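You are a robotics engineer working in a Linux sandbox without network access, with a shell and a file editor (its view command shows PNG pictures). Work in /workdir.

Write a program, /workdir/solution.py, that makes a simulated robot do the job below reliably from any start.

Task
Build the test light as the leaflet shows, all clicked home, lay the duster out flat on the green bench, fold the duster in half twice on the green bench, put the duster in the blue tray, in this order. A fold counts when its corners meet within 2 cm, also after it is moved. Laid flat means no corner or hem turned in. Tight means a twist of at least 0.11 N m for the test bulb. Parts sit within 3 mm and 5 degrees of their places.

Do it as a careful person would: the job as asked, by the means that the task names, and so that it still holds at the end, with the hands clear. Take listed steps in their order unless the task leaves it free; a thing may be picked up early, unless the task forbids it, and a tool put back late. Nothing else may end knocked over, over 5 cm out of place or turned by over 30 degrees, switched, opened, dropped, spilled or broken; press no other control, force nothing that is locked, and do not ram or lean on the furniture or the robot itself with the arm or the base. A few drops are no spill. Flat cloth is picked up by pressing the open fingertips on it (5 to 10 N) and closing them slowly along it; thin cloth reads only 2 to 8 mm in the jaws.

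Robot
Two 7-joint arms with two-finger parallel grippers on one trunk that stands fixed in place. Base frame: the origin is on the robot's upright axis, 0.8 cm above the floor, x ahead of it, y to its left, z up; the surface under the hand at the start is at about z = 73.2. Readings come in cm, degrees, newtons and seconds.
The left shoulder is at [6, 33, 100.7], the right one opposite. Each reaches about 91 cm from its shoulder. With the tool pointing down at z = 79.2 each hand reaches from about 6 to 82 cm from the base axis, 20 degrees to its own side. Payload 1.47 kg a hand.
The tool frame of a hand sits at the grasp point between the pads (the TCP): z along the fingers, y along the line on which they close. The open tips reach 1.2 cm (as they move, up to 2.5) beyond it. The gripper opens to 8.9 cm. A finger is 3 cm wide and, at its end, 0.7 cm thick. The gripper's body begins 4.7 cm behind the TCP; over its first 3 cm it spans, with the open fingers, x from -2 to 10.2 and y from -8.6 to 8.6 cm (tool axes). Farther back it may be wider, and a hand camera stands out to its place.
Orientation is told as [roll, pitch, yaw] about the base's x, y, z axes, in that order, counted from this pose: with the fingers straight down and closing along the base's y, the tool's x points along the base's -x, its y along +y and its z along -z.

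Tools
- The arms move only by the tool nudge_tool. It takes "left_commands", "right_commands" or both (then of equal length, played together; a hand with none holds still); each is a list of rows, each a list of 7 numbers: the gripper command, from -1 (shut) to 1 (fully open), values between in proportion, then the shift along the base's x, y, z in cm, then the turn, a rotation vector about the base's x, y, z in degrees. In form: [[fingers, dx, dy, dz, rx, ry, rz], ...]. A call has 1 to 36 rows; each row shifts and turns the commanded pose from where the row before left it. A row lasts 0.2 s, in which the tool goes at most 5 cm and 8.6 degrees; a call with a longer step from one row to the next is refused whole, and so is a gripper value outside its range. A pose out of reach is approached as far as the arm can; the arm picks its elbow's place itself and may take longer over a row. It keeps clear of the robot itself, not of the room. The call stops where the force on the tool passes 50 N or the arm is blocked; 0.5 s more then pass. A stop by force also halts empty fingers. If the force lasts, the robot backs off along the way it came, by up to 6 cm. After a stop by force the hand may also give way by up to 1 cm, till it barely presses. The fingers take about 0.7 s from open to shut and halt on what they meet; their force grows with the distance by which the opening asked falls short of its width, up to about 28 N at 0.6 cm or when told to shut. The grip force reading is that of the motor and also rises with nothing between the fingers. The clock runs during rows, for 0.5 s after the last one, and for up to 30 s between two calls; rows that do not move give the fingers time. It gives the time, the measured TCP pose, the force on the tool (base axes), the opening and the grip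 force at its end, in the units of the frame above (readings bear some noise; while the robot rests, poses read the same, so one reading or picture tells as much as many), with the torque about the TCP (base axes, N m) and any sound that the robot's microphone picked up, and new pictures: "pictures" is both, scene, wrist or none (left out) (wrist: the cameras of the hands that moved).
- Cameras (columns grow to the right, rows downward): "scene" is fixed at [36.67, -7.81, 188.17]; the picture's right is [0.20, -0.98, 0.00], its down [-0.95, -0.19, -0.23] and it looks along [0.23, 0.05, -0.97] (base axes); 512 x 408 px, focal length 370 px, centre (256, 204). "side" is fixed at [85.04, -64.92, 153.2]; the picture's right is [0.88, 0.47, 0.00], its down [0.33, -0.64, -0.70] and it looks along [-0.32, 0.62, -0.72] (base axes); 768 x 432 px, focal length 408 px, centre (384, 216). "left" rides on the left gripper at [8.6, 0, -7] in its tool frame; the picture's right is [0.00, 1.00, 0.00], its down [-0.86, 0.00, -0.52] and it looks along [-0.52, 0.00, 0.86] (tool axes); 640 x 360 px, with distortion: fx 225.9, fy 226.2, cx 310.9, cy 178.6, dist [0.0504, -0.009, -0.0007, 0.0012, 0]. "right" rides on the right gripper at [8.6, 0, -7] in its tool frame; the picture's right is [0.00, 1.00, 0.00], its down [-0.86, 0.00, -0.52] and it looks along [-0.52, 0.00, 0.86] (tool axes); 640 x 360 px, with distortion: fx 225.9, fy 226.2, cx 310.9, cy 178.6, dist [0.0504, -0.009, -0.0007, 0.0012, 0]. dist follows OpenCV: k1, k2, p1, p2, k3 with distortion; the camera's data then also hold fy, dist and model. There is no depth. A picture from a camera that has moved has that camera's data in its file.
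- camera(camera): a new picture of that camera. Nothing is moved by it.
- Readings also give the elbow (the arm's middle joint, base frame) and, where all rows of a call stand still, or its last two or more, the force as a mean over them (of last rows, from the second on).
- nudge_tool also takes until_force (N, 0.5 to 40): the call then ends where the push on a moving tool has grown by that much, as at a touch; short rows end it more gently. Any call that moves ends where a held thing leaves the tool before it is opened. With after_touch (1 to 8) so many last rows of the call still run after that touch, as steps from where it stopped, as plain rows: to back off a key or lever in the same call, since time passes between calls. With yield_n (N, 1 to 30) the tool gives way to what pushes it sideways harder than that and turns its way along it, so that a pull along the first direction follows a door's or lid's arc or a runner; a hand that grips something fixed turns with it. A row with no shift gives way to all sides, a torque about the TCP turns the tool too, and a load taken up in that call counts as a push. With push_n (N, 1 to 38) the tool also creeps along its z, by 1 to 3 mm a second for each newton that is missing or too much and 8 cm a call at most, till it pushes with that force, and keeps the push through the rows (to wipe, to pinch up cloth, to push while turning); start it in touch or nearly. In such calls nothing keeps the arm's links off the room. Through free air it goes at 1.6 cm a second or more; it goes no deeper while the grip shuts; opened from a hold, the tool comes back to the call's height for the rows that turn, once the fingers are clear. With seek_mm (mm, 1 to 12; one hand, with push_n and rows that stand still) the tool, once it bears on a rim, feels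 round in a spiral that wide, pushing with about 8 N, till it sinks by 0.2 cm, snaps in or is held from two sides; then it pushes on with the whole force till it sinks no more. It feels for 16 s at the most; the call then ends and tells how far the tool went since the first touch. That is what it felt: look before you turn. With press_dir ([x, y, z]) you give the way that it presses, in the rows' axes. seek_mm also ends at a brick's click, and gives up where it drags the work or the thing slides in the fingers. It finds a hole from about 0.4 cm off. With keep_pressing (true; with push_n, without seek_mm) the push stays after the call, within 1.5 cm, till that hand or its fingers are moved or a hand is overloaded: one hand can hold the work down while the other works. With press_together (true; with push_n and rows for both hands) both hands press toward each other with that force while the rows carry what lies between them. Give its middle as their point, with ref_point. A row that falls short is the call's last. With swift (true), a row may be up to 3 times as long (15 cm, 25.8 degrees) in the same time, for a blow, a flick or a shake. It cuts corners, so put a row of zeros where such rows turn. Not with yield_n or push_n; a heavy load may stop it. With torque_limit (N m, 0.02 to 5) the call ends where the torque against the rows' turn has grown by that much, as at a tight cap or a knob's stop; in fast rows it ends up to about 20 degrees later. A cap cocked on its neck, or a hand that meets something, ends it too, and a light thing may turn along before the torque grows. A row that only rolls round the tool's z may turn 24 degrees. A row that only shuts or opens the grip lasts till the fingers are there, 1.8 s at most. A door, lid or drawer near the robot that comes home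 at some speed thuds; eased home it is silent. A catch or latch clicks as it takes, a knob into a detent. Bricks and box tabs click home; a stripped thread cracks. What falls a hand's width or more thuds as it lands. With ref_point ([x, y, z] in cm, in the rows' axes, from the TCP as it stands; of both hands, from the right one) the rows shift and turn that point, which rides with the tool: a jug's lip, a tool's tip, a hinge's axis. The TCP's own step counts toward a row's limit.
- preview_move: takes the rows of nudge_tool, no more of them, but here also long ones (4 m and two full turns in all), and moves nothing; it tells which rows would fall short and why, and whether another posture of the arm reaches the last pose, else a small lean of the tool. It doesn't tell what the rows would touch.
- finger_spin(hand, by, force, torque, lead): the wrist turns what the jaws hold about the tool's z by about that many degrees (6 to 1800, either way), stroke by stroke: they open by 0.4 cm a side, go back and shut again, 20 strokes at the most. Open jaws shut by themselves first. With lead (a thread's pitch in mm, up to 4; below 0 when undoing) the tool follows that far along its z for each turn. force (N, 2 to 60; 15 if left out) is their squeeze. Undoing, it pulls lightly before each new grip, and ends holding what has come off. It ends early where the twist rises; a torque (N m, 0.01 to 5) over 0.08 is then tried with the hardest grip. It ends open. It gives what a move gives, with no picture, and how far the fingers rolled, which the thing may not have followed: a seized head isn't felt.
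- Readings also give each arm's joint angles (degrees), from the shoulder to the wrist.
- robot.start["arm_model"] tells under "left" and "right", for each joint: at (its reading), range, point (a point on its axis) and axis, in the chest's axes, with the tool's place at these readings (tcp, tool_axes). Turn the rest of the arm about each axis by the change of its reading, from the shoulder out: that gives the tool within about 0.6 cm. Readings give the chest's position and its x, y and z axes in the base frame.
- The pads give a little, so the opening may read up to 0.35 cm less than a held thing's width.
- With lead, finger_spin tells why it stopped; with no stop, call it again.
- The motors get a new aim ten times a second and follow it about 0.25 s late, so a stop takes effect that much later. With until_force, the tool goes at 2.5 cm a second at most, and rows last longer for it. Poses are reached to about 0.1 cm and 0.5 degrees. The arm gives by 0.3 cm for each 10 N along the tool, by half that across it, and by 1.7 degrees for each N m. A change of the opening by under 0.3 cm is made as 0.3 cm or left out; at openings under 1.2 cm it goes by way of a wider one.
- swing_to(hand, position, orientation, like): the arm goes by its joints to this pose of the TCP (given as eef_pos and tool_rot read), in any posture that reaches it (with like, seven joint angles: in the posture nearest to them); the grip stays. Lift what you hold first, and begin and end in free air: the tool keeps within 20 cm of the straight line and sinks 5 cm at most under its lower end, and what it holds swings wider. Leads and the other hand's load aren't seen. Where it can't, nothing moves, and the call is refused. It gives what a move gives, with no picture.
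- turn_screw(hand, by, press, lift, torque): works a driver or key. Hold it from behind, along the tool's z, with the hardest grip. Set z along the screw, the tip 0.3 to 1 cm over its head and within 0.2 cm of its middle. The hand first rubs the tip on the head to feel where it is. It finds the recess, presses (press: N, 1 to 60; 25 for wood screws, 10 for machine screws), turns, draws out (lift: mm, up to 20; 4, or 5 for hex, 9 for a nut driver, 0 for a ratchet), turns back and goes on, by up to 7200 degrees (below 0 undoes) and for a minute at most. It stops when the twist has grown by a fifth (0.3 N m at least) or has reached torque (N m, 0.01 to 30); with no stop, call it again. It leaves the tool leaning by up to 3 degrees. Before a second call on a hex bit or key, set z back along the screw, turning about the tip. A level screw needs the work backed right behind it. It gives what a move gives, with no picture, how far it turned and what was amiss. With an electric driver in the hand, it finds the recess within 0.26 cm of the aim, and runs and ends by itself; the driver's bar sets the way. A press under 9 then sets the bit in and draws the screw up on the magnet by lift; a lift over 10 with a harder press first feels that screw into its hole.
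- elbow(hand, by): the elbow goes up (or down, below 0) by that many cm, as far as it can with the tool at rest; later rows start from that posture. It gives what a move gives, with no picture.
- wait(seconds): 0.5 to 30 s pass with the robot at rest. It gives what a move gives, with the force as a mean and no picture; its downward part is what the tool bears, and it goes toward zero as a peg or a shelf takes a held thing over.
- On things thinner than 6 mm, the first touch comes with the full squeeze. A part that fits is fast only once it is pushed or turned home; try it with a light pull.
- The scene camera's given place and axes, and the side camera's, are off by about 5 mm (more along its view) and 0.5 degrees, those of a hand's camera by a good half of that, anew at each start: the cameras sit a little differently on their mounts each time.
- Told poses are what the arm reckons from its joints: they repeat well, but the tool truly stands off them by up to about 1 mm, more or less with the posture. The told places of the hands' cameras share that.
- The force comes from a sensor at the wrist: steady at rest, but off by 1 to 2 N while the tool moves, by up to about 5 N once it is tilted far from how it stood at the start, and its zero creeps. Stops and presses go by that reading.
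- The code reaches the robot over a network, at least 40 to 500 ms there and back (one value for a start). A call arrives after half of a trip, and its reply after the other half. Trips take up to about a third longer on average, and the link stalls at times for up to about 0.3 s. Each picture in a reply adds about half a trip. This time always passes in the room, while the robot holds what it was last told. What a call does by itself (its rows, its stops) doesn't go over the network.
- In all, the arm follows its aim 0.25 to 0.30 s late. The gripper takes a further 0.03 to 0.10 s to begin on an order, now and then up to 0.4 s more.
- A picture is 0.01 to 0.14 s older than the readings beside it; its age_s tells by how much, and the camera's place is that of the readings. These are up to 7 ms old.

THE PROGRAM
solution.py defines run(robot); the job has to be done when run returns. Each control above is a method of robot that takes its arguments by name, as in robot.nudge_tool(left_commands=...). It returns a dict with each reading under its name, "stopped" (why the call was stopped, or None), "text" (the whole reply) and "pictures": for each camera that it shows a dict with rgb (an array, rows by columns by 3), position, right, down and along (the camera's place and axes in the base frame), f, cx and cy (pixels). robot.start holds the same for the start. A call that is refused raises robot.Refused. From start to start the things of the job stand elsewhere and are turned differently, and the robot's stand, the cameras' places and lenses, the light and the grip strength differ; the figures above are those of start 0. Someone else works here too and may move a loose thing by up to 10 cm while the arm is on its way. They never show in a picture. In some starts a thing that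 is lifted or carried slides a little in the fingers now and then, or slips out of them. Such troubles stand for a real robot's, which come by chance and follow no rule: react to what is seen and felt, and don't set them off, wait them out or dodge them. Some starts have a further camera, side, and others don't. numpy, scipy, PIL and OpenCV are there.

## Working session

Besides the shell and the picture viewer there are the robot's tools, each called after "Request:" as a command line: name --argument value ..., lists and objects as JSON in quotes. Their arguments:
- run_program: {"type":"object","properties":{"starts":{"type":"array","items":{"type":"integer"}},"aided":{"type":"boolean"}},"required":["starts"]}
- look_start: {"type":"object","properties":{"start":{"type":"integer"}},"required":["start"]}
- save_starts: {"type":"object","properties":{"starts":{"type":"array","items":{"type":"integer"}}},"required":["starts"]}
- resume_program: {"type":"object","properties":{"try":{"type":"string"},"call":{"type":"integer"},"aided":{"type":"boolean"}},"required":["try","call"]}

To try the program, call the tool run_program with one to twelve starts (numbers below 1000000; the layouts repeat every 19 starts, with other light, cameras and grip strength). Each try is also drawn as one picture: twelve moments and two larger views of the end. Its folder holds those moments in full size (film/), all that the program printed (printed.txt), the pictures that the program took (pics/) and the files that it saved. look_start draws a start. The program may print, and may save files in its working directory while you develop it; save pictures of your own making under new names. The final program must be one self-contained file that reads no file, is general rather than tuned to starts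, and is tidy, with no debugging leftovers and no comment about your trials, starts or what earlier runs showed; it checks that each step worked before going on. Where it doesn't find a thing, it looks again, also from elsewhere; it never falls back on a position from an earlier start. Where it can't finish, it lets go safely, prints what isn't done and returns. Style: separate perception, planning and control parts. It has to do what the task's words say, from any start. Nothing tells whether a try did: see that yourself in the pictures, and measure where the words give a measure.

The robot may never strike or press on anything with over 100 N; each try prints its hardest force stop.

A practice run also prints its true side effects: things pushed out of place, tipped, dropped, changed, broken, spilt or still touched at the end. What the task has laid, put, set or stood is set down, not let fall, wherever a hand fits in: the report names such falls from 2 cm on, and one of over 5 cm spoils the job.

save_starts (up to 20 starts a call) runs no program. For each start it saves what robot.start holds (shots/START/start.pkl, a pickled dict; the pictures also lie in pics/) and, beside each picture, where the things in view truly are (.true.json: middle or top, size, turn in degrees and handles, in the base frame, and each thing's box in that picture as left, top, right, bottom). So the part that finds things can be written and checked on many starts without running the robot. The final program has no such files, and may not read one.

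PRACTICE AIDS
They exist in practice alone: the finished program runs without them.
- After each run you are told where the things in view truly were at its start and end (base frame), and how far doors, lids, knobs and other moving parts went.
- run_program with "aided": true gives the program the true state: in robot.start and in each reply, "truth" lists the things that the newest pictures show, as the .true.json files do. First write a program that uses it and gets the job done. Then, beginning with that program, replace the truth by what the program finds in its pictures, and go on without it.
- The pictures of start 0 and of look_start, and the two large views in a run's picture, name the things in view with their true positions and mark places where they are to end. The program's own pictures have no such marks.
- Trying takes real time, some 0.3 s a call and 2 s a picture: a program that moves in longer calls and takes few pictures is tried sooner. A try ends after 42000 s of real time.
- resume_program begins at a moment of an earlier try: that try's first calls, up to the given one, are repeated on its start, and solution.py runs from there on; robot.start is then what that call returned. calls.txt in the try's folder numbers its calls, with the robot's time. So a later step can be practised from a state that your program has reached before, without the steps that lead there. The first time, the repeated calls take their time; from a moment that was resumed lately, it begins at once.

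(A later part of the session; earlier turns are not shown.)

```bash
cd /workdir && cat src/80_duster.py src/90_run.py
```

```text
class Folder:
    """Lays the duster out flat, folds it twice and puts it in the tray. It looks at the duster before each step."""

    TUGS = np.array([(1, 1), (-1, -1), (1, -1), (-1, 1)])

    def __init__(self, cell):
        self.cell, self.scene, self.hand, self.planner = cell, cell.scene, cell.use(cell.left), None
        self.folds, self.tugs, self.misses, self.is_hem_bent = [], 0, 0, False
        self.survey()
        self.place = self.last_seen = np.array([self.scene.low[0] + 21, (self.scene.tray[1, 3] - 1) / 2])

    def survey(self):
        """Looks over the bench between the board and the wall."""
        views, wall = [], self.scene.high[1]
        for x, y in ((0, 8), (14, 27), (-10, 30), (-3, wall - 15), (8, wall - 20), (-12, wall - 20)):
            try:
                views.append(self.cell.look(self.hand, slab(24, 24, 0, 1) + (x, y, 0), 34))
                if len(views) > 3:
                    return self.scene.update_duster_side(views)
            except Mishap as mishap:
                print(f"Looking for the tray: {mishap}.")
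        raise Failure("the blue tray is nowhere to be seen")

    def find_tray(self):
        """Looks for the tray where it was, and else all over."""
        try:
            self.scene.update_tray([self.cell.look(self.hand, apply(self.scene.tray, TRAY * 1.15), 32)])
        except Mishap:
            self.survey()

    def finish(self):
        for _ in self.cell.rounds(45):
            try:
                duster, self.planner = self.look(), FoldPlanner(self.scene, self.cell.hands)
                if not is_folded(duster, self.folds):
                    self.folds = []
                    self.spread(duster)
                elif not self.folds:
                    self.fold_first(duster)
                elif len(self.folds) == 1:
                    self.fold_second(duster)
                else:
                    self.find_tray()
                    if self.is_in_tray(duster.points):
                        return
                    self.stow(duster)
            except Mishap as mishap:
                print(f"The duster: {mishap}; looking again.")
                for hand in self.cell.hands:
                    hand.let_go()
        raise Failure("the duster won't take its shape")

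    def is_in_tray(self, places):
        return np.abs(apply(inverse(self.scene.tray), at_height(places, 0))).max() < TRAY_SIDE / 2

    def level(self):
        """The height of the duster's outline."""
        return 0.15 + 0.2 * len(self.folds) + TRAY_FLOOR * self.is_in_tray(self.last_seen)

    def look(self):
        """The duster's whole outline, from above the place where it should be or else from wherever it is found."""
        hand, side = self.cell.use(self.hand), (34, 30, 19)[len(self.folds)]
        elsewhere = iter([self.place, self.scene.tray[:2, 3], (10, 10), (-10, 10), (15, 40)])
        area, views = slab(side, side, 0, 0) + at_height(self.last_seen, 0), []
        for _ in range(9):
            views.append(self.cell.look(hand, area, 5 + side))
            duster = Outline.find(views, "yellow", self.level(), (self.scene.low[0] - 4, -10), (30, self.scene.high[1]))
            if not duster:
                area = slab(side, side, 0, 0) + at_height(next(elsewhere, self.place), 0)
            elif len(duster.hidden):
                area = at_height(duster.hidden[::8, None] + 2 * self.TUGS, 0).reshape(-1, 3)
            else:
                self.last_seen = duster.middle
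                return duster
        raise Failure("the duster is nowhere to be seen")

    def check_unmoved(self, hand, duster):
        hand.rest()
        if not duster.is_seen_in(hand.view(), "yellow"):
            raise Mishap("it has moved")

    def spread(self, duster):
        """Drags the next corner out; what trails behind it is drawn flat."""
        way = self.TUGS[self.tugs % 4]
        self.tugs += 1
        self.tug(duster, way, self.place + way * (16.5, 13.5))

    def tug(self, duster, way, goal):
        space = self.scene.space()
        self.drag(space, plan_tug(space, self.hand, duster, way, np.maximum(goal, self.scene.low + 1.7)), TUG_OPENING)
        self.last_seen = self.place

    def drag(self, space, poses, opening):
        """Comes down from the first pose, slides through the next ones under a light push, and goes up to the last."""
        self.hand.travel(space, poses[0], opening)
        Team(self.hand).slide(poses[1:-1, None])
        self.hand.move(raised(self.hand.pose, 2), poses[-1], step=3)

    def fold_first(self, duster):
        """Both hands drag the flat duster to the front edge and lift it. They swing it along briskly, so that its lower end trails."""
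        near = duster.corners()[0]
        carry = self.planner.first_fold(length(near[0] - near[1]))
        if not carry:
            raise Mishap("the hands can't reach its corners")
        team, self.cell.parked = Team(*self.cell.hands), []
        presses = [scoop.pressing(at_height(near.mean(0), 0), heading(bearing(near[0] - near[1]) - 90)) for scoop in carry.scoops]
        for hand, pose in zip(team.hands, presses):
            hand.travel(self.scene.space(), raised(pose, 4), TUG_OPENING)
        self.check_unmoved(self.hand, duster)
        team.slide([presses, [scoop.pressing(carry.start, BACK) for scoop in carry.scoops]])
        team.move(raised(team.poses, 2.5))
        team.move(carry.taking[0], opening=FULL_OPENING)
        self.take_hem(team, carry)
        team.move(*carry.way[:-3], step=2.5)
        spread = self.draw_taut(team)
        swing = pose_of(at_height(spread, 0)) @ carry.way[-3:]
        team.move(*swing[:2], step=4.99)
        team.move(swing[2], step=1.8)
        offsets = self.find_hem(team, carry, DUSTER_SIDE)
        skew = (offsets[0] - offsets[1]) @ carry.along / DUSTER_SIDE
        self.fold_over(team, carry, spread + [offsets.mean(0) + scoop.aside * skew * carry.along for scoop in carry.scoops])

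    @staticmethod
    def draw_taut(team):
        """Parts the hands till the hem between them pulls, so that it can't flop over. Tells how far each is to stay out."""
        before, outward = team.poses, np.array([(0, 1), (0, -1)])
        team.move(pose_of(at_height(1.3 * outward, 0)) @ before, step=0.08, until_force=3)
        return (team.poses - before)[:, :2, 3] - 0.15 * outward

    def fold_second(self, duster):
        lengthwise = duster.axes(self.folds[0])[1]
        carry = self.prepare(duster, self.planner.second_fold, self.handiest([lengthwise, -lengthwise]))
        if carry:
            team = self.pick_up(duster, carry)
            self.fold_over(team, carry, [self.find_hem(team, carry, DUSTER_SIDE / 2).mean(0) - 0.5 * carry.along])

    def stow(self, duster):
        """Carries the duster by a hem, near the four corners so that they stay together."""
        self.planner, way = FoldPlanner(self.scene, self.cell.hands), self.handiest([duster.axes(fold)[0] for fold in self.folds])
        aside = -STOW_ASIDE * np.sign(sum(self.folds) @ duster.axes(way)[1])
        carry = self.prepare(duster, lambda ends: self.planner.stow(ends, aside), way)
        if carry:
            team = self.pick_up(duster, carry)
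            self.last_seen = self.scene.tray[:2, 3]
            team.glide(carry.landing, Scoop.RELEASE, 1.4)

    def handiest(self, ways):
        """The one of the duster's directions that is to point to the back. A hem that was caught badly is turned away."""
        return max(ways, key=lambda way: way[0] - 3 * (self.is_hem_bent and way[0] > 0.8))

    def prepare(self, duster, plan, way):
        """The planned carry, if a hem juts over the front edge and the way points to the back.

        Else the duster is turned where there is room for that, and slid to the edge.
        """
        angle, ends = -bearing(way), duster.ends()
        carry = abs(angle) < 5 and -0.4 < self.planner.edge - ends[0, 0] - THICK_OVERHANG < 0.7 and plan(ends)
        if not carry:
            space, place = self.scene.space(), self.planner.scooping_place(plan, length(np.subtract(*duster.ends(way))))
            is_close = abs(angle) < 10 and abs(duster.middle[1] - place[1]) < 4
            places = [place] if is_close else [(place[0] + 4, self.place[1]), place + (3, 0), place]
            self.drag(space, plan_turn(space, self.hand, duster.middle, places, angle), TURN_OPENING)
            self.folds = [heading(bearing(fold) + angle) for fold in self.folds]
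            self.last_seen, self.is_hem_bent = place, False
        return carry

    def pick_up(self, duster, carry):
        hand = self.cell.use(carry.scoops[0].hand)
        hand.travel(self.scene.space(), carry.taking[0, 0], FULL_OPENING)
        self.check_unmoved(hand, duster)
        self.take_hem(Team(hand), carry)
        Team(hand).move(*carry.way, step=1.8)
        return Team(hand)

    def take_hem(self, team, carry):
        """Scoops the hem up. A grip that misses a layer or bunches the hem is let go, though less readily each time."""
        team.move(carry.taking[1], step=2)
        team.glide(carry.taking[2:], Scoop.OPENINGS[2:], 0.8)
        thin, thick = np.add(GRIP_READINGS[len(self.folds)], self.misses // 2 * np.array([-0.04, 0.1]))
        if not all(max(thin, 0.1) < hand.opening < thick for hand in team.hands):
            self.misses, self.is_hem_bent = self.misses + 1, True
            team.glide(carry.taking[[5, 4, 3, 0]], np.take(Scoop.OPENINGS, [5, 4, 3, 0]), 0.8)
            raise Mishap("its hem wasn't caught well")
        self.misses, self.is_hem_bent = 0, False
        for hand in team.hands:
            hand.raise_elbow()

    @staticmethod
    def find_hem(team, carry, width):
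        """How far the left and the right corner of the hem that is on the bench lie from their planned places."""
        team.hands[0].rest()
        views, offsets = [hand.view() for hand in team.hands], []
        for view, side in zip((views[0], views[-1]), heading(bearing(carry.along) + (90, -90)) * np.sign(carry.along[0])):
            place = carry.hem + side * width / 2
            outline = Outline.find([view], "yellow", 0.15, place - 14, place + 14)
            corner = outline and outline.corner_near(place, side - carry.along)
            if corner is None:
                raise Mishap("it doesn't lie as it should")
            offsets.append(corner - place)
        return np.array(offsets)

    def fold_over(self, team, carry, offsets):
        self.folds.append(carry.along)
        self.last_seen = carry.hem + carry.along * DUSTER_SIDE / 4
        team.glide(self.planner.shifted_landing(carry, offsets), Scoop.RELEASE, 1.4)


def do_job(cell, to_do):
    """Works through the job and strikes each finished step off the list."""
    cell.find_bench()
    for hand in (cell.right, cell.left):
        cell.use(hand)
    builder = Builder(cell)
    for part in KIT:
        builder.fit(part)
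        to_do.pop(0)
    Folder(cell).finish()
    to_do.pop(0)


def run(robot):
    cell = Workcell(Link(robot))
    to_do = [f"fit the {part.name}" for part in KIT] + ["lay the duster flat, fold it twice and put it in the tray"]
    try:
        do_job(cell, to_do)
    except (Failure, Mishap) as trouble:
        print(f"Stopped because {trouble}. Not done: {'; '.join(to_do)}.")
    for hand in cell.hands if cell.scene else ():
        try:
            hand.let_go()
            cell.park(hand)
        except Mishap as mishap:
            print(f"The {hand.side} hand isn't parked: {mishap}.")
```

```bash
cd /workdir && cat src/60_hand.py src/70_cell.py src/30_cloth.py
```

```text
# ======================================================================================
# Control
# ======================================================================================


class Link:
    """The connection to the robot; it keeps the newest readings and the sounds of catches."""

    def __init__(self, robot):
        self.robot, self.reading, self.sounds = robot, robot.start, []

    def call(self, name, **arguments):
        try:
            reply = getattr(self.robot, name)(**arguments)
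        except self.robot.Refused as refusal:
            raise Refusal(f"{name} was refused: {refusal}") from None
        if "left_eef_pos" in reply:
            self.reading = reply
        heard = " ".join(line for line in reply["text"].splitlines() if line.startswith("heard"))
        self.sounds += re.findall("snap|pop", heard.replace("click", "snap"))
        return reply


class Team:
    """One hand, or both in step. Stations and rows are lists with an entry for each hand."""

    def __init__(self, *hands):
        self.hands, self.link = hands, hands[0].link

    @property
    def poses(self):
        return np.array([hand.pose for hand in self.hands])

    def play(self, rows, push=0, **options):
        """Plays the rows, pressing down with that push, and tells why they were stopped, if they were."""
        if push:
            options.update(push_n=push, press_dir=[0, 0, -1])
        for first in range(0, len(rows), 36):
            commands = {f"{hand.side}_commands": list(own) for hand, own in zip(self.hands, zip(*rows[first:first + 36]))}
            stop = self.link.call("nudge_tool", **commands, **options)["stopped"]
            for hand in self.hands if stop or push else ():
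                hand.commanded = None
            if stop:
                return stop
        return ""

    def leg(self, start, end, step, least=1):
        """The stations on the way from one to the next."""
        count = max(len(hand.way(*ends, step, least)) for hand, *ends in zip(self.hands, start, end))
        return list(zip(*(hand.way(*ends, step, count) for hand, *ends in zip(self.hands, start, end))))

    def follow(self, path, openings, **options):
        """Plays a row, with its opening, from each station of the path to the next."""
        for hand, end in zip(self.hands, path[-1]):
            hand.commanded = hand.frame @ end
        return self.play([[hand.row(*ends, opening) for hand, *ends in zip(self.hands, start, end)]
                          for start, end, opening in zip(path, path[1:], openings)], **options)

    def move(self, *stations, opening=None, step=4.5, **options):
        """Sets the opening, then moves straight through the stations. An unasked stop is a mishap.

        The move goes on if a held thing seems to be lost, since that is also felt when the fingertips leave a surface.
        """
        for _ in range(4):
            path = [[hand.aim for hand in self.hands]] * (1 + any(opening not in (None, hand.asked) for hand in self.hands))
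            for station in stations:
                path += self.leg(path[-1], station, step)
            stop = self.follow(path, [opening] * len(path), **options)
            if "left the tool" not in stop:
                break
            misses = length((path - self.poses)[..., :3, 3]).sum(1)
            stations = path[np.argmin(misses[:-1]) + 1:]
        if stop and not ("until_force" in options and "asked" in stop):
            raise Mishap(stop)
        return stop

    def glide(self, stations, openings, step):
        """Moves straight through the stations, while the fingers pass smoothly through an opening for each."""
        path, widths = [[hand.aim for hand in self.hands]], [self.hands[0].asked]
        for station, opening in zip(stations, openings):
            leg = self.leg(path[-1], station, step, max(abs(opening - widths[-1]) / 1.3, 1))
            path, widths = path + leg, widths + list(np.linspace(widths[-1], opening, len(leg) + 1)[1:])
        stop = self.follow(path, widths[1:])
        if stop or length((self.poses - path[-1])[:, :3, 3]).max() > 1:
            raise Mishap(stop or "the arm falls short")

    def slide(self, stations):
        """Comes down to the first station, and slides through the others under a light push."""
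        self.move(stations[0], step=2.5)
        force_error = np.clip(max(hand.read("wrist_force")[2] for hand in self.hands), 0, 5)
        path = [stations[0]] * 6 + [poses for start, end in zip(stations, stations[1:]) for poses in self.leg(start, end, 2)]
        self.follow(path, [None] * len(path), push=4.5 + force_error)

    def fingers(self, *openings, **options):
        """Drives the fingers through the openings, a row each."""
        return self.play([[hand.row(np.eye(4), np.eye(4), opening) for hand in self.hands] for opening in openings], **options)


class Hand:
    """Moves one hand and takes pictures with its camera, all in the work frame."""

    def __init__(self, link, side):
        self.link, self.side = link, side
        self.arm = Arm(link.robot.start, side)
        self.frame = np.eye(4)
        self.asked = FULL_OPENING
        self.told_mount = inverse(self.pose) @ View.told_pose(link.robot.start["pictures"][side])
        self.mount = self.told_mount
        self.commanded, self.is_calibrated = None, False
        self.force_zero = self.torque_zero = np.zeros(3)

    def read(self, name):
        return np.array(self.link.reading[f"{self.side}_{name}"])

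    @property
    def pose(self):
        rotation = Rotation.from_euler("xyz", self.read("tool_rot"), degrees=True).as_matrix() @ TOOL_DOWN
        return inverse(self.frame) @ pose_of(self.read("eef_pos"), rotation)

    @property
    def aim(self):
        """The pose that the next row starts from."""
        if self.commanded is not None and length(self.commanded[:3, 3] - self.read("eef_pos")) < 0.25:
            return inverse(self.frame) @ self.commanded
        return self.pose

    @property
    def opening(self):
        return float(self.read("gripper_width"))

    @property
    def shoulder(self):
        return apply(inverse(self.frame), self.arm.shoulder)

    def outward(self, point):
        return bearing(np.asarray(point)[..., :2] - self.shoulder[:2])

    def way(self, start, end, step, least=1):
        """Poses from start to end, turning the wrist the way round that keeps it off its stops."""
        ends = []
        for pose in (start, end):
            (azimuth, lean), middle = azimuth_and_lean(pose), self.outward(pose[:3, 3])
            ends.append(np.r_[pose[:3, 3], middle + wrap(azimuth - middle), lean])
        change = ends[1] - ends[0]
        count = int(np.ceil(max(least, length(change[:3]) / step, (abs(change[3]) + length(change[4:])) / 8.4)))
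        return [pose_of(s[:3], attitude(s[3], s[4:])) for s in np.linspace(*ends, count + 1)[1:]]

    def row(self, start, end, opening=None):
        """One row of a move, in the robot's axes."""
        if opening is not None:
            self.asked = opening
        shift = self.frame[:3, :3] @ (end[:3, 3] - start[:3, 3])
        twist = self.frame[:3, :3] @ turn_vector(end[:3, :3] @ start[:3, :3].T)
        return [float(v) for v in (np.clip(2 * self.asked / FULL_OPENING - 1, -1, 1), *shift, *twist)]

    def move(self, *stations, **options):
        return Team(self).move(*([station] for station in stations), **options)

    def fingers(self, *openings, **options):
        return Team(self).fingers(*openings, **options)

    def nudge(self, shift=(0, 0, 0), twist=(0, 0, 0), count=1, **options):
        """Shifts and turns the commanded pose by so much in all, in `count` rows."""
        step = pose_of(np.divide(shift, count), turn(np.divide(twist, count)))
        if self.commanded is not None:
            before = inverse(self.frame) @ self.commanded
            self.commanded = self.frame @ pose_of(before[:3, 3] + shift, turn(twist) @ before[:3, :3])
        return Team(self).play([[self.row(np.eye(4), step)]] * count, **options)

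    def swing(self, pose, posture):
        """Goes to the pose by the joints."""
        target, self.commanded = self.frame @ pose, None
        angles = Rotation.from_matrix(target[:3, :3] @ TOOL_DOWN).as_euler("xyz", degrees=True)
        reply = self.link.call("swing_to", hand=self.side, position=target[:3, 3].tolist(),
                               orientation=angles.tolist(), like=posture.tolist())
        if reply["stopped"]:
            raise Mishap(reply["stopped"])
        self.commanded = target

    def travel(self, space, goal, opening=None, load=None):
        """Goes to the goal by a way that is clear of the obstacles, and arrives with that opening."""
        try:
            self.follow(space, space.route(self, goal, opening or self.opening, load, direct=True), load)
        except Refusal:
            self.follow(space, space.route(self, goal, opening or self.opening, load, direct=False), load)
        if not np.allclose(self.aim, goal) or opening not in (None, self.asked):
            self.move(goal, opening=opening, step=2.5)

    def follow(self, space, stops, load):
        """Goes up to the first stop and swings on to the others, or goes there straight if the swing is refused."""
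        if not np.allclose(stops[0][0], self.aim):
            self.move(stops[0][0], step=3)
        for pose, posture in stops[1:]:
            try:
                self.swing(pose, posture)
            except Refusal:
                straight = self.arm.follow(self.read("joint angles"), self.frame @ np.array(self.way(self.aim, pose, 2)))
                if not space.passable(self, straight, self.opening, 1.2, load):
                    raise
                self.move(pose)
                if length((self.pose - pose)[:3, 3]) > 1:
                    raise

    def raise_elbow(self):
        """Brings the arm back to its usual posture if it has drifted from it."""
        if abs(self.read("joint angles")[2]) > 15:
            self.link.call("elbow", hand=self.side, by=10)

    def rest(self):
        """Lets the arm settle in free air, and takes the force felt there as zero."""
        self.link.call("wait", seconds=0.5)
        self.force_zero, self.torque_zero = self.read("wrist_force"), self.read("ft_torque")

    @property
    def force(self):
        return (self.read("wrist_force") - self.force_zero) @ self.frame[:3, :3]

    @property
    def twist(self):
        """The torque that resists a clockwise turn."""
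        return (self.read("ft_torque") - self.torque_zero)[2]

    def touch(self, pose, beyond, doubt=np.inf, force=3.0, step=0.2):
        """Goes down slowly to the pose and a little beyond, and tells how far above the pose something was touched.

        The force reading wavers in motion, so a touch more than `doubt` above the pose counts only if it repeats.
        """
        before = np.inf
        while True:
            self.move(raised(pose, -beyond), step=step, until_force=force)
            height = self.pose[2, 3] - pose[2, 3]
            if height < doubt or height > before - 0.1:
                return height
            before = height

    def bear(self, force, until=lambda: False):
        """Pushes straight down with that force, in steps that allow for the arm's give."""
        for _ in range(12):
            felt = self.force
            if until() or abs(force - felt[2]) < 2 and length(felt[:2]) < 2.5:
                return
            arm = self.pose[:3, 3] - self.shoulder
            give = (length(arm[:2]) * UP - arm[2] * unit(arm * [1, 1, 0])) * length(arm[:2]) / ARM_STIFFNESS
            change = np.clip(force - felt[2], -18, 9 if felt[2] < 16 else 4)
            self.nudge(at_height(felt / 30, 0) - give * change, count=3)

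    def let_go(self):
        """Sets down whatever the hand may hold, opens it a little and lifts it clear."""
        if self.asked == 0 and self.opening > 0.12:
            self.rest()
            self.touch(raised(self.pose, -self.pose[2, 3]), 0, doubt=0, step=0.5)
            self.fingers(*[self.opening + 1.3] * 2)
        if self.pose[2, 3] < 13:
            self.move(raised(self.pose, 3), step=1)

    def camera_model(self):
        """The hand's camera in the tool frame, with the fingers open."""
        return View(self.link.robot.start["pictures"][self.side], self.mount, np.eye(4), FULL_OPENING)

    def view(self):
        picture = self.link.call("camera", camera=self.side)["pictures"][self.side]
        tool = inverse(self.frame) @ View.told_pose(picture) @ inverse(self.told_mount)
        return View(picture, tool @ self.mount, tool, self.opening)


class Workcell:
    """Both hands at the bench, with what they have seen of it. One hand works while the other is parked."""

    def __init__(self, link):
        self.link = link
        self.left, self.right = self.hands = Hand(link, "left"), Hand(link, "right")
        self.scene, self.parked = None, []

    def other(self, hand):
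        return self.right if hand is self.left else self.left

    def rounds(self, count):
        """Counts the rounds of a step, as long as there is time for the job."""
        for number in range(count):
            if self.link.reading["clock"] > TIME_LIMIT:
                raise Failure("the job takes too long")
            yield number

    def find_bench(self):
        """Finds the board roughly, which sets the work frame, and parks both hands."""
        for shift in ((0, 0, 0), (-6, 0, 4), (14, 0, 0)):
            for hand in self.hands if any(shift) else ():
                hand.move(shifted(hand.aim, shift))
            picture = self.link.call("camera", camera="scene")["pictures"]["scene"]
            views = [hand.view() for hand in self.hands] + [View(picture, View.told_pose(picture))]
            frame, share = find_board(views, (15, -65), (100, 65), USUAL_BENCH_HEIGHT + np.arange(-3, 4), range(-45, 46, 3), 0.5)
            if share > 0.45:
                break
        else:
            raise Failure("the test light's board is nowhere to be seen")
        for hand, view in zip(self.hands, views):
            hand.frame, view.tool = frame, inverse(frame) @ view.tool
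        for view in views:
            view.pose = inverse(frame) @ view.pose
        self.scene = Scene(views)
        for hand in (self.right, self.left):
            self.park(hand)

    def park(self, hand):
        if hand not in self.parked:
            space = self.scene.space()
            hand.travel(space, space.parking(hand))
            self.parked.append(hand)

    def use(self, hand):
        """Gets the other hand out of the way and this one ready."""
        self.park(self.other(hand))
        self.parked = [self.other(hand)]
        for attempt in range(3):
            if not hand.is_calibrated:
                try:
                    self.calibrate(hand, attempt)
                except Mishap as mishap:
                    print(f"Finding the board with the {hand.side} hand: {mishap}")
        if not hand.is_calibrated:
            raise Failure("the board can't be measured")
        return hand

    def look(self, hand, points, distance, direction=UP, roll=None):
        """A view of the points through the hand's camera."""
        space = self.scene.space()
        hand.travel(space, space.viewpoint(hand, points, distance, direction, roll), FULL_OPENING)
        hand.rest()
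        return hand.view()

    def calibrate(self, hand, attempt):
        """Measures the board's place for this hand, and its camera's mount, from two far and five near views."""
        top, outward = BOARD[1::2], hand.outward((0, 0)) + 50 * attempt
        views = [self.look(hand, top * [2, 1.5, 1], 29, roll=-40 + 30 * attempt)]
        board, share = find_board(views, (-22, -28), (22, 28), [0], range(-8, 9), 0.25)
        if share < 0.35:
            raise Mishap("the board isn't where it seemed to be")
        hand.frame, views[0].tool = hand.frame @ board, inverse(board) @ views[0].tool
        for distance, roll, side, slant in ((28, 40, 180, 0.35), (17, 110, 90, 0.5), (17, 55, 180, 0.5), (17, 0, 0, 0),
                                            (17, -55, -90, 0.5), (17, -110, 180, 0.5)):
            views.append(self.look(hand, top, distance, at_height(heading(outward + side) * slant, 1), roll))
        board, hand.mount = calibrate(views, hand.told_mount)
        hand.frame, hand.is_calibrated = hand.frame @ board, True
        if not self.other(hand).is_calibrated:
            self.other(hand).frame = hand.frame

    def survey(self, hand, wide=False):
        """Looks the bench over for the loose parts and the clutter."""
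        xs, ys = ((-13, 3, 18), (-26, -4, 18, 38)) if wide else ((-11, 12), (-9, 15))
        patches = [slab(20, 30, 0, 1) + (x, y, 0) for row, x in enumerate(xs) for y in ys[::1 - 2 * (row % 2)]]
        views = []
        for patch in patches:
            try:
                views.append(self.look(hand, patch, 27))
            except Mishap as mishap:
                print(f"Looking the bench over: {mishap}")
        if not views:
            raise Mishap("the bench can't be looked over")
        self.scene.update(views, (-30, ys[0] - 17), (xs[-1] + 12, ys[-1] + 17))


class Outline:
    """The outline of the duster or the tray, seen from above."""

    CELL = 0.125

    def __init__(self, places, patch, seen):
        contour = max(cv2.findContours(patch.astype(np.uint8), cv2.RETR_EXTERNAL, cv2.CHAIN_APPROX_NONE)[0], key=len)[:, 0]
        disc = (length(grid((-2.5, -2.5), (2.5, 2.5), self.CELL)) <= 2.5).astype(np.float32)
        edge = contour[:, 1], contour[:, 0]
        self.points, self.middle, self.area = places[edge], places[patch].mean(0), patch.sum() * self.CELL ** 2
        self.hidden = self.points[~ndimage.binary_erosion(seen, iterations=4, border_value=1)[edge]]
        sums = cv2.filter2D(at_height(places, 1) * patch[..., None], -1, disc / disc.sum())[edge]
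        self.sharpness = 1 - 2 * sums[:, 2]
        self.inward = unit(sums[:, :2] / sums[:, 2:] - self.points)
        self.yaw = cv2.minAreaRect(self.points.astype(np.float32))[2]

    @classmethod
    def find(cls, views, colour, height, low, high):
        """The largest patch of that colour within the rectangle, or None."""
        places = grid(low, high, cls.CELL)
        points = at_height(places, height)
        own = sum(view.sample(view.colours[colour], points) for view in views)
        seen = sum(view.sample(view.unhidden, points) for view in views)
        patches, count = ndimage.label(ndimage.binary_opening(own > 0.5 * seen))
        sizes = np.bincount(patches.ravel())[1:] * cls.CELL ** 2
        if not count or sizes.max() < 40:
            return None
        return cls(places, ndimage.binary_fill_holes(patches == np.argmax(sizes) + 1), seen > 0.5)

    def axes(self, direction=(1, 0)):
        """The direction of the sides that is nearest to the given one, and the one to the left of it."""
        yaw = self.yaw + 90 * np.round((bearing(direction) - self.yaw) / 90)
        return heading(np.array([yaw, yaw + 90]))

    def corners(self, direction=(1, 0)):
        """The corners as seen along that direction, indexed [behind or ahead, left or right]."""
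        diagonals = np.array([[(-1, 1), (-1, -1)], [(1, 1), (1, -1)]]) @ self.axes(direction)
        return self.points[np.argmax(diagonals @ self.points.T, -1)]

    def corner_near(self, place, direction):
        """The corner within 9 cm of the place that points in that direction, or None."""
        near = self.points[length(self.points - place) < 9]
        return near[np.argmax(near @ direction)] if len(near) else None

    def spans(self, direction=(1, 0)):
        """Where the outline begins and ends along that direction, from its middle, in six lanes from left to right."""
        along, across = self.axes(direction) @ (self.points - self.middle).T
        lanes = np.linspace(across.max() - 2.2, across.min() + 2.2, 6)
        return np.array([np.percentile(along[np.abs(across - lane) < 0.5], (25, 75)) for lane in lanes])

    def ends(self, direction=(1, 0)):
        """The middles of the side behind and of the side ahead."""
        return self.middle + np.outer(np.median(self.spans(direction), 0), self.axes(direction)[0])

    def is_seen_in(self, view, colour):
        """Whether the view shows the outline where it was, be it thin or thick there."""
        inside, outside = (np.array([at_height(self.points + self.inward * depth, z) for z in (0, 1.2)]) for depth in (0.7, -0.9))
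        wrong = view.sample(view.colours["green"], inside).min(0) + view.sample(view.colours[colour], outside).min(0)
        return wrong.sum() < 0.2 * view.sample(view.unhidden, inside[0]).sum() + 1


def is_flat(duster):
    """Whether the duster has its full size everywhere and four sharp corners."""
    if duster.area < 0.945 * DUSTER_SIDE ** 2:
        return False
    widths = np.diff([duster.spans(axis) for axis in duster.axes()])
    sharpness = [duster.sharpness[length(duster.points - corner) < 0.6].max() for corner in duster.corners().reshape(4, 2)]
    return widths.min() > 0.955 * DUSTER_SIDE and min(sharpness) > 0.33


def is_folded(duster, folds):
    """Whether the duster has the shape that the folds give it; each is the direction in which its crease lies."""
    if not folds:
        return is_flat(duster)
    sizes = np.array([DUSTER_SIDE / 2, DUSTER_SIDE / len(folds)])
    if abs(duster.area / sizes.prod() - 1) > 0.2:
        return False
    excess = np.diff([duster.spans(axis) for axis in duster.axes(folds[0])])[..., 0] - sizes[:, None]
    return excess.min() > -2 and excess.max() < 2
```

```bash
cd /workdir && cat src/75_build.py; grep -n "DUSTER\|OVERHANG\|GRIP_\|HEM_\|STOW\|CORNER\|PRESS_\|TUG_\|TURN_\|TRAY" src/10_models.py src/00_head.py; cat dev/x1.py dev/v.py dev/z.py last.sh
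```

```text
class Builder:
    """Fits the parts of the test light, one after another."""

    def __init__(self, cell):
        self.cell, self.scene, self.sounds = cell, cell.scene, cell.link.sounds
        reaches = [length(hand.shoulder[:2] - HOLDER.seat[:2, 3]) for hand in cell.hands]
        self.main = cell.left if reaches[0] < reaches[1] and reaches[1] > 64 else cell.right
        self.hand, self.doubted, self.heard = cell.use(self.main), [], 0

    def fit(self, part):
        """Works on the part until it is home. One that twice won't click is taken out of its seat and set in again."""
        just_seated, tries = False, 0
        for _ in self.cell.rounds(16):
            try:
                if not just_seated or part in (RING, BULB):
                    self.locate(part)
                just_seated = False
                if is_in_seat(part, self.scene.poses[part]) and tries < 2:
                    tries += 1
                    self.secure(part)
                    return
                if part is BULB and tries:
                    break
                just_seated, tries = self.advance(part), 0
            except Mishap as mishap:
                print(f"The {part.name}: {mishap}; looking again.")
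                self.hand.let_go()
        raise Failure(f"the {part.name} can't be fitted")

    def locate(self, part):
        """Looks closely where the part should be and, if it isn't there, ever more widely."""
        searches = ((None, False), (self.hand, False), (self.hand, True), (self.cell.other(self.hand), True))
        for hand, wide in searches:
            if hand:
                self.hand = self.cell.use(hand)
                self.cell.survey(hand, wide)
            if part in self.scene.poses and self.inspect(part):
                return
        raise Failure(f"the {part.name} is nowhere to be seen")

    def inspect(self, part):
        """Takes close views until it is clear how the part lies. False if it isn't there."""
        pose, views = self.scene.poses[part], []
        on_board = support(part.middle(pose)) > 0
        for side in (None, 0, 180, 90, -90):
            middle = part.middle(pose)
            if not side:
                toward = bearing(pose[:3, 2]) if abs(pose[2, 2]) < 0.7 else self.hand.outward(middle) + 180
            direction = UP if side is None else at_height(heading(toward + side), 1)
            around = slab(*[part.size.max() + 1] * 2, -1, 1) + middle
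            try:
                views.append(self.cell.look(self.hand, around, 12.5 + part.size.max() * 0.7, direction))
            except Mishap:
                continue
            finder = self.scene.finder(part, views)
            if on_board and len(views) == 1:
                continue
            if is_in_seat(part, pose):
                seated = finder.refine(pose, resting=False, stride=0.2)
                if is_in_seat(part, seated) and finder.quality(seated) > 0.6:
                    self.scene.poses[part] = seated
                    return True
            resting, margin = finder.fit(middle)
            if len(views) > 1 and (on_board or finder.quality(resting) < 0.75):
                free = max((finder.refine(finder.refine(guess), resting=False) for guess in (pose, resting)), key=finder.overlap)
                if finder.overlap(free) > 1.05 * finder.overlap(resting):
                    resting, margin = free, 1
            pose = resting
            if finder.quality(pose) < 0.4:
                return False
            top_is_known = len(views) > 2 or not part.is_marked or finder.marks(pose) > 0.3
            if len(views) > 1 and top_is_known and margin > 0.025 and finder.quality(pose) > 0.7:
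                break
        self.scene.poses[part] = pose
        return bool(views) and finder.quality(pose) > 0.55

    def advance(self, part):
        """Brings the part one step nearer to its seat with whichever hand can, and tells whether it is in it now."""
        hand, plan = next(((hand, plan) for hand, plan in self.options(part) if plan is not None), (None, None))
        if plan is None:
            del self.scene.poses[part]
            raise Mishap("there is no way to take it")
        if hand is not self.hand:
            self.hand = self.cell.use(hand)
        elif isinstance(plan, Transfer):
            return self.carry(part, plan)
        else:
            self.drag(part, *plan)
        return False

    def options(self, part):
        """Hands, each with what it can do for the part or with None, the most useful first."""
        hands = self.hand, self.cell.other(self.hand)
        planners = [TransferPlanner(self.scene, hand, part, self.scene.poses[part]) for hand in hands]
        for next_hand, planner in itertools.product((self.main, self.cell.other(self.main)), planners):
            yield planner.hand, planner.step(next_hand)
        for hand in hands:
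            yield hand, plan_drag(self.scene, hand, part)
        for planner in planners:
            yield planner.hand, next(planner.relocations(self.main), None)

    def drag(self, part, start, end):
        hand = self.hand
        hand.travel(self.scene.space(), raised(start, 3), 0)
        hand.rest()
        hand.touch(start, 0.3, 0.3)
        hand.bear(4)
        hand.nudge((end - start)[:3, 3], count=8)
        hand.move(raised(hand.pose, 3), step=1)
        self.scene.poses[part] = shifted(self.scene.poses[part], (end - start)[:3, 3] / 2)

    def carry(self, part, transfer):
        """Takes the part, sets it down and tells whether that was in its seat. If it won't go there, it is put back."""
        hand, space = self.hand, self.scene.space(without=[part])
        self.take(part, transfer)
        load = apply(inverse(transfer.grip), part.skin[::4])
        for goal, into_seat in ((transfer.goal, transfer.into_seat), (transfer.start, False)):
            place, depth = goal @ transfer.grip, part.seat_depth * into_seat
            hand.travel(space, raised(place, depth + 1.5), load=load)
            hand.rest()
            self.check_grip(transfer)
            self.heard = len(self.sounds)
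            if self.set_down(part, place, into_seat):
                self.check_grip(transfer)
                hand.fingers(hand.opening + 0.4, *[transfer.width + 0.9] * 2)
                self.scene.poses[part] = goal
                hand.move(raised(hand.pose, 3.5), step=1.5)
                return into_seat
            hand.move(raised(hand.pose, 3), step=1.5)
        raise Mishap("it can't be set down")

    def take(self, part, transfer):
        """Grips the part and lifts it. A last look may call that off once, if the part seems to have moved."""
        hand, pick = self.hand, transfer.start @ transfer.grip
        hand.travel(self.scene.space(), raised(pick, 3.5), transfer.opening)
        hand.rest()
        finder = self.scene.finder(part, [hand.view()])
        pose = finder.refine(transfer.start, stride=0.2)
        has_moved = finder.quality(pose) < 0.35 or length((pose @ transfer.grip - pick)[:3, 3]) > 0.5
        if has_moved and not any(length(part.middle(transfer.start) - place) < 0.3 for place in self.doubted):
            self.doubted.append(part.middle(transfer.start))
            raise Mishap("it has moved")
        if hand.touch(pick, 0, 0.3, force=5, step=0.5) > 0.3:
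            raise Mishap("the fingers met something")
        hand.fingers(transfer.width + 0.4, 0, 0)
        self.check_grip(transfer)
        hand.move(raised(pick, 3.5), step=1.5)

    def check_grip(self, transfer):
        if not 0.72 * transfer.width < self.hand.opening < transfer.width + 0.35:
            raise Mishap("it isn't in the fingers")

    def set_down(self, part, place, into_seat):
        """Lowers the held part until it bears, and tells whether it got to its place."""
        hand, enough = self.hand, {RING: 0.75, BULB: 1.1}.get(part, 0.36)
        height = hand.touch(place, 1, 0.3, force=2.5)
        if not into_seat:
            return height < 1.2
        for spiral in (4, 8):
            if height > enough:
                hand.fingers(0, 0, 0, push=10, seek_mm=spiral)
                before, height = height, hand.pose[2, 3] - place[2, 3]
                if before - height > 0.5 * part.seat_depth:
                    return height > -0.7
        return -0.7 < height < enough

    def secure(self, part):
        """Clicks or screws home a part that stands in its seat."""
        self.hand = self.cell.use(self.main)
        if part is BULB:
            self.screw_in()
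        elif part is not RING:
            self.press_home(part)
        self.scene.poses[part] = TIGHT_BULB if part is BULB else part.seat
        self.scene.fitted.append(part)
        self.heard = len(self.sounds)

    def last_catch(self, since=0):
        """How a catch was last heard to go."""
        return ([None] + self.sounds[since:])[-1]

    def press_home(self, part):
        """Sets the fingertips on the part's top and pushes until it has clicked."""
        hand, opening = self.hand, 1.4 * (part is HOLDER)
        press = plan_press(self.scene.space([part], board=False), hand, apply(part.seat, UP * part.size[2]), opening)
        hand.travel(self.scene.space(), raised(press, 2), opening)
        hand.rest()
        if not -0.45 < hand.touch(press, 0.6, 0.3) < 0.55:
            raise Mishap("it doesn't stand in its seat")
        hand.bear(41, until=lambda: self.last_catch(self.heard) == "snap")
        hand.bear(3)
        hand.move(raised(hand.pose, 2.5), step=1.5)
        if self.last_catch(self.heard) != "snap":
            raise Mishap("it didn't click home")

    def screw_in(self):
        """Turns the bulb stroke by stroke until it resists a firm twist, and leaves the holder's catch shut."""
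        hand = self.hand
        globe, lowest = apply(BULB.seat, UP * GLOBE_HEIGHT), TIGHT_BULB[2, 3] + GLOBE_HEIGHT
        globe[2] = np.clip(apply(self.scene.poses[BULB], UP * GLOBE_HEIGHT)[2], lowest, globe[2])
        stroke = plan_stroke(self.scene.space(without=[BULB]), hand, globe)
        middle, angle = stroke[len(stroke) // 2], 8 * (len(stroke) - 1)
        self.centre_bulb(globe, stroke)
        for _ in self.cell.rounds(1100 // angle + 4):
            self.grip_bulb(globe, stroke[0], 16)
            height = hand.pose[2, 3]
            stop = hand.nudge(-UP * BULB_PITCH * angle / 360, -UP * angle, len(stroke) - 1, torque_limit=0.08)
            globe[2] = max(globe[2] - height + hand.pose[2, 3], lowest)
            self.release_bulb()
            self.latch_holder(middle)
            if "torque" in stop:
                is_tight = self.wring(globe, middle)
                if self.latch_holder(middle) and is_tight:
                    hand.move(raised(hand.pose, 4), step=1.5)
                    return
        raise Mishap("it doesn't get tight")

    def centre_bulb(self, globe, stroke):
        """Rights a bulb that leans in the holder by turning the loosely closed fingers round it."""
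        hand, ends = self.hand, globe_grip(globe + 0.2 * UP, stroke[[-1, 0]])
        hand.travel(self.scene.space(), ends[0], 8)
        hand.fingers(7, 6, 5.4, 4.9, 4.9)
        hand.nudge(twist=UP * 8 * (len(stroke) - 1), count=len(stroke) - 1)

    def grip_bulb(self, globe, rotation, push, until=lambda: False):
        hand = self.hand
        hand.move(globe_grip(globe, rotation))
        hand.rest()
        hand.fingers(4.8, 0, 0)
        if abs(hand.opening - 2 * GLOBE_RADIUS) > 0.5:
            raise Mishap("it isn't in the fingers")
        hand.bear(push, until)

    def release_bulb(self):
        self.hand.bear(0)
        self.hand.fingers(6, 6)

    def wring(self, globe, rotation):
        """Turns the bulb on in small steps, and tells whether it took clearly more twist than counts as tight."""
        self.grip_bulb(globe, rotation, 24)
        twists = [0]
        while len(twists) < 13 and sum(twists[-2:]) < 3.2 * TIGHT_TWIST:
            self.hand.nudge(twist=-UP * 2.5)
            twists.append(self.hand.twist)
        self.release_bulb()
        return np.mean(twists[-2:]) > 1.3 * TIGHT_TWIST

    def latch_holder(self, rotation):
        """Turning the bulb may spring the holder's catch. This shuts it, with the fingertips on the skirt ring."""
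        over_ring = apply(RING.seat, UP * (RING.size[2] + 1.8))
        for angle in (0, 40, -40):
            if self.last_catch() == "pop":
                self.grip_bulb(over_ring, turn(UP * angle) @ rotation, 41, until=lambda: self.last_catch() == "snap")
                self.release_bulb()
        return self.last_catch() == "snap"


src/10_models.py:14:DUSTER_SIDE = 27.4
src/10_models.py:15:TUG_OPENING, TURN_OPENING = 1.5, 7.5
src/10_models.py:16:THIN_OVERHANG, THICK_OVERHANG = 1.45, 1.9  # How far a single and a folded hem jut over the bench's edge to be scooped up.
src/10_models.py:17:CORNER_INSETS = 1.7, 4.5, 7  # How far from its side the flat duster is held; the less the better.
src/10_models.py:18:STOW_ASIDE = 3.0  # How far from the middle of its hem the folded duster is held.
src/10_models.py:19:GRIP_DEPTH = 2.2  # How much of the duster a scoop takes between the fingers.
src/10_models.py:20:GRIP_READINGS = (0.1, 0.28), (0.172, 0.33), (0.28, 0.5)  # What the jaws read on a smooth hem after no, one and two folds.
src/10_models.py:21:HEM_RUN = 3.0  # How far the hands have gone when the lower hem of the hanging duster comes to rest.
src/10_models.py:22:PRESS_HEIGHT = 0.4  # From here the fingertips feel their way down onto the cloth.
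src/10_models.py:23:TRAY_SIDE, TRAY_HEIGHT, TRAY_FLOOR = 20.0, 2.8, 0.4
src/10_models.py:146:TRAY = slab(TRAY_SIDE, TRAY_SIDE, 0, TRAY_HEIGHT)
src/10_models.py:147:TRAY_SKIN = skin(fence(TRAY_SIDE - 1, TRAY_SIDE - 1, 0.5, 0, TRAY_HEIGHT), 0.6)
LIMIT[0]=1300
def shot(f,tag,z=8):
    L=f.cell.link; F=f.hand.frame; c=np.mean([h.pose[:3,3] for h in f.lay.hands],0)-[0,0,z]; ims=[]
    for cam in ('side','left'):
        try: p=L.robot.camera(camera=cam)['pictures'][cam]; _N[0]+=1
        except L.robot.Refused: _N[0]+=1; ims.append(np.zeros((200,200,3),np.uint8)); continue
        v=View(p,inverse(F)@View.told_pose(p)); n=140 if cam=='side' else 330
        ims.append(cv2.resize(cv2.getRectSubPix(v.rgb[...,::-1].copy(),(n,n),tuple(v.project(c)) if cam=='side' else (311,170)),(200,200),interpolation=cv2.INTER_AREA))
    cv2.imwrite('shot%03d_%s.png'%(_N[0],tag),np.hstack(ims))
class Done(Exception): pass
STOP=9
_l=Folder.look
def look(f):
    d=_l(f); G=gaps(f.hand.frame)
    if len(f.folds)>=STOP or f.folds and not is_folded(d,f.folds): raise Done
    return d
Folder.look=look
RESUME=None
def vary(k): pass
def run(robot):
    try:
        vary(start_id())
        if robot.start['clock']>1:
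            c=load_state(robot,'/workdir/runs/'+RESUME[start_id()]+'.state'); f=Folder.__new__(Folder); f.cell,f.scene,f.hand=c,c.scene,c.left; f.misses=0; f.is_hem_bent=False; f.__dict__.update(c.folder)
            f.finish()
        else: c=Workcell(Link(robot)); c.find_bench(); c.use(c.right); Folder(c).finish()
    except Done: pass
    except Exception as e: log('EXC',repr(e),[(f.name,f.lineno) for f in traceback.extract_tb(e.__traceback__) if f.name!='g'][-6:])
QUIT=[True]
_lg=Hand.let_go
def lg(h):
    if QUIT[0]: raise Done
    _lg(h)
Hand.let_go=lg
LIMIT[0]=400; STOP=1; RESUME={72:'141_start72/c560'}
# stepwise landing with the corners' true places and pictures
def peek(t,tag):
    vs=[h.view() for h in t.hands]; o=[]
    for h in t.hands: p=apply(h.pose,[0,0,2.45]); o+=[p.round(1),round(180-tilt_of(h.pose)),*(near(h,1 if len(vs)>1 else 4)-[*p[:2],0]).round(1),'|']
    log('   ',tag,*o); cv2.imwrite('shot%03d_l.png'%_N[0],cv2.resize(vs[-1].rgb[0:360,110:510,::-1],(222,200),interpolation=cv2.INTER_AREA))
_g=Team.glide
def gl(t,P,W,step):
    if step<1: return _g(t,P,W,step)
    peek(t,'a')
    for i in range(len(P)):
        _g(t,P[i:i+1],W[i:i+1],step)
        if i<len(P)-1: peek(t,i)
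Team.glide=gl
#!/bin/bash
# last.sh [lines] [shot pattern]
R=$(basename $(ls -d /workdir/runs/* | tail -1) | cut -d_ -f1); /workdir/lg.sh $R ${1:-14} 200; [ -n "$2" ] && python /workdir/dev/shots.py $R $2; true
```

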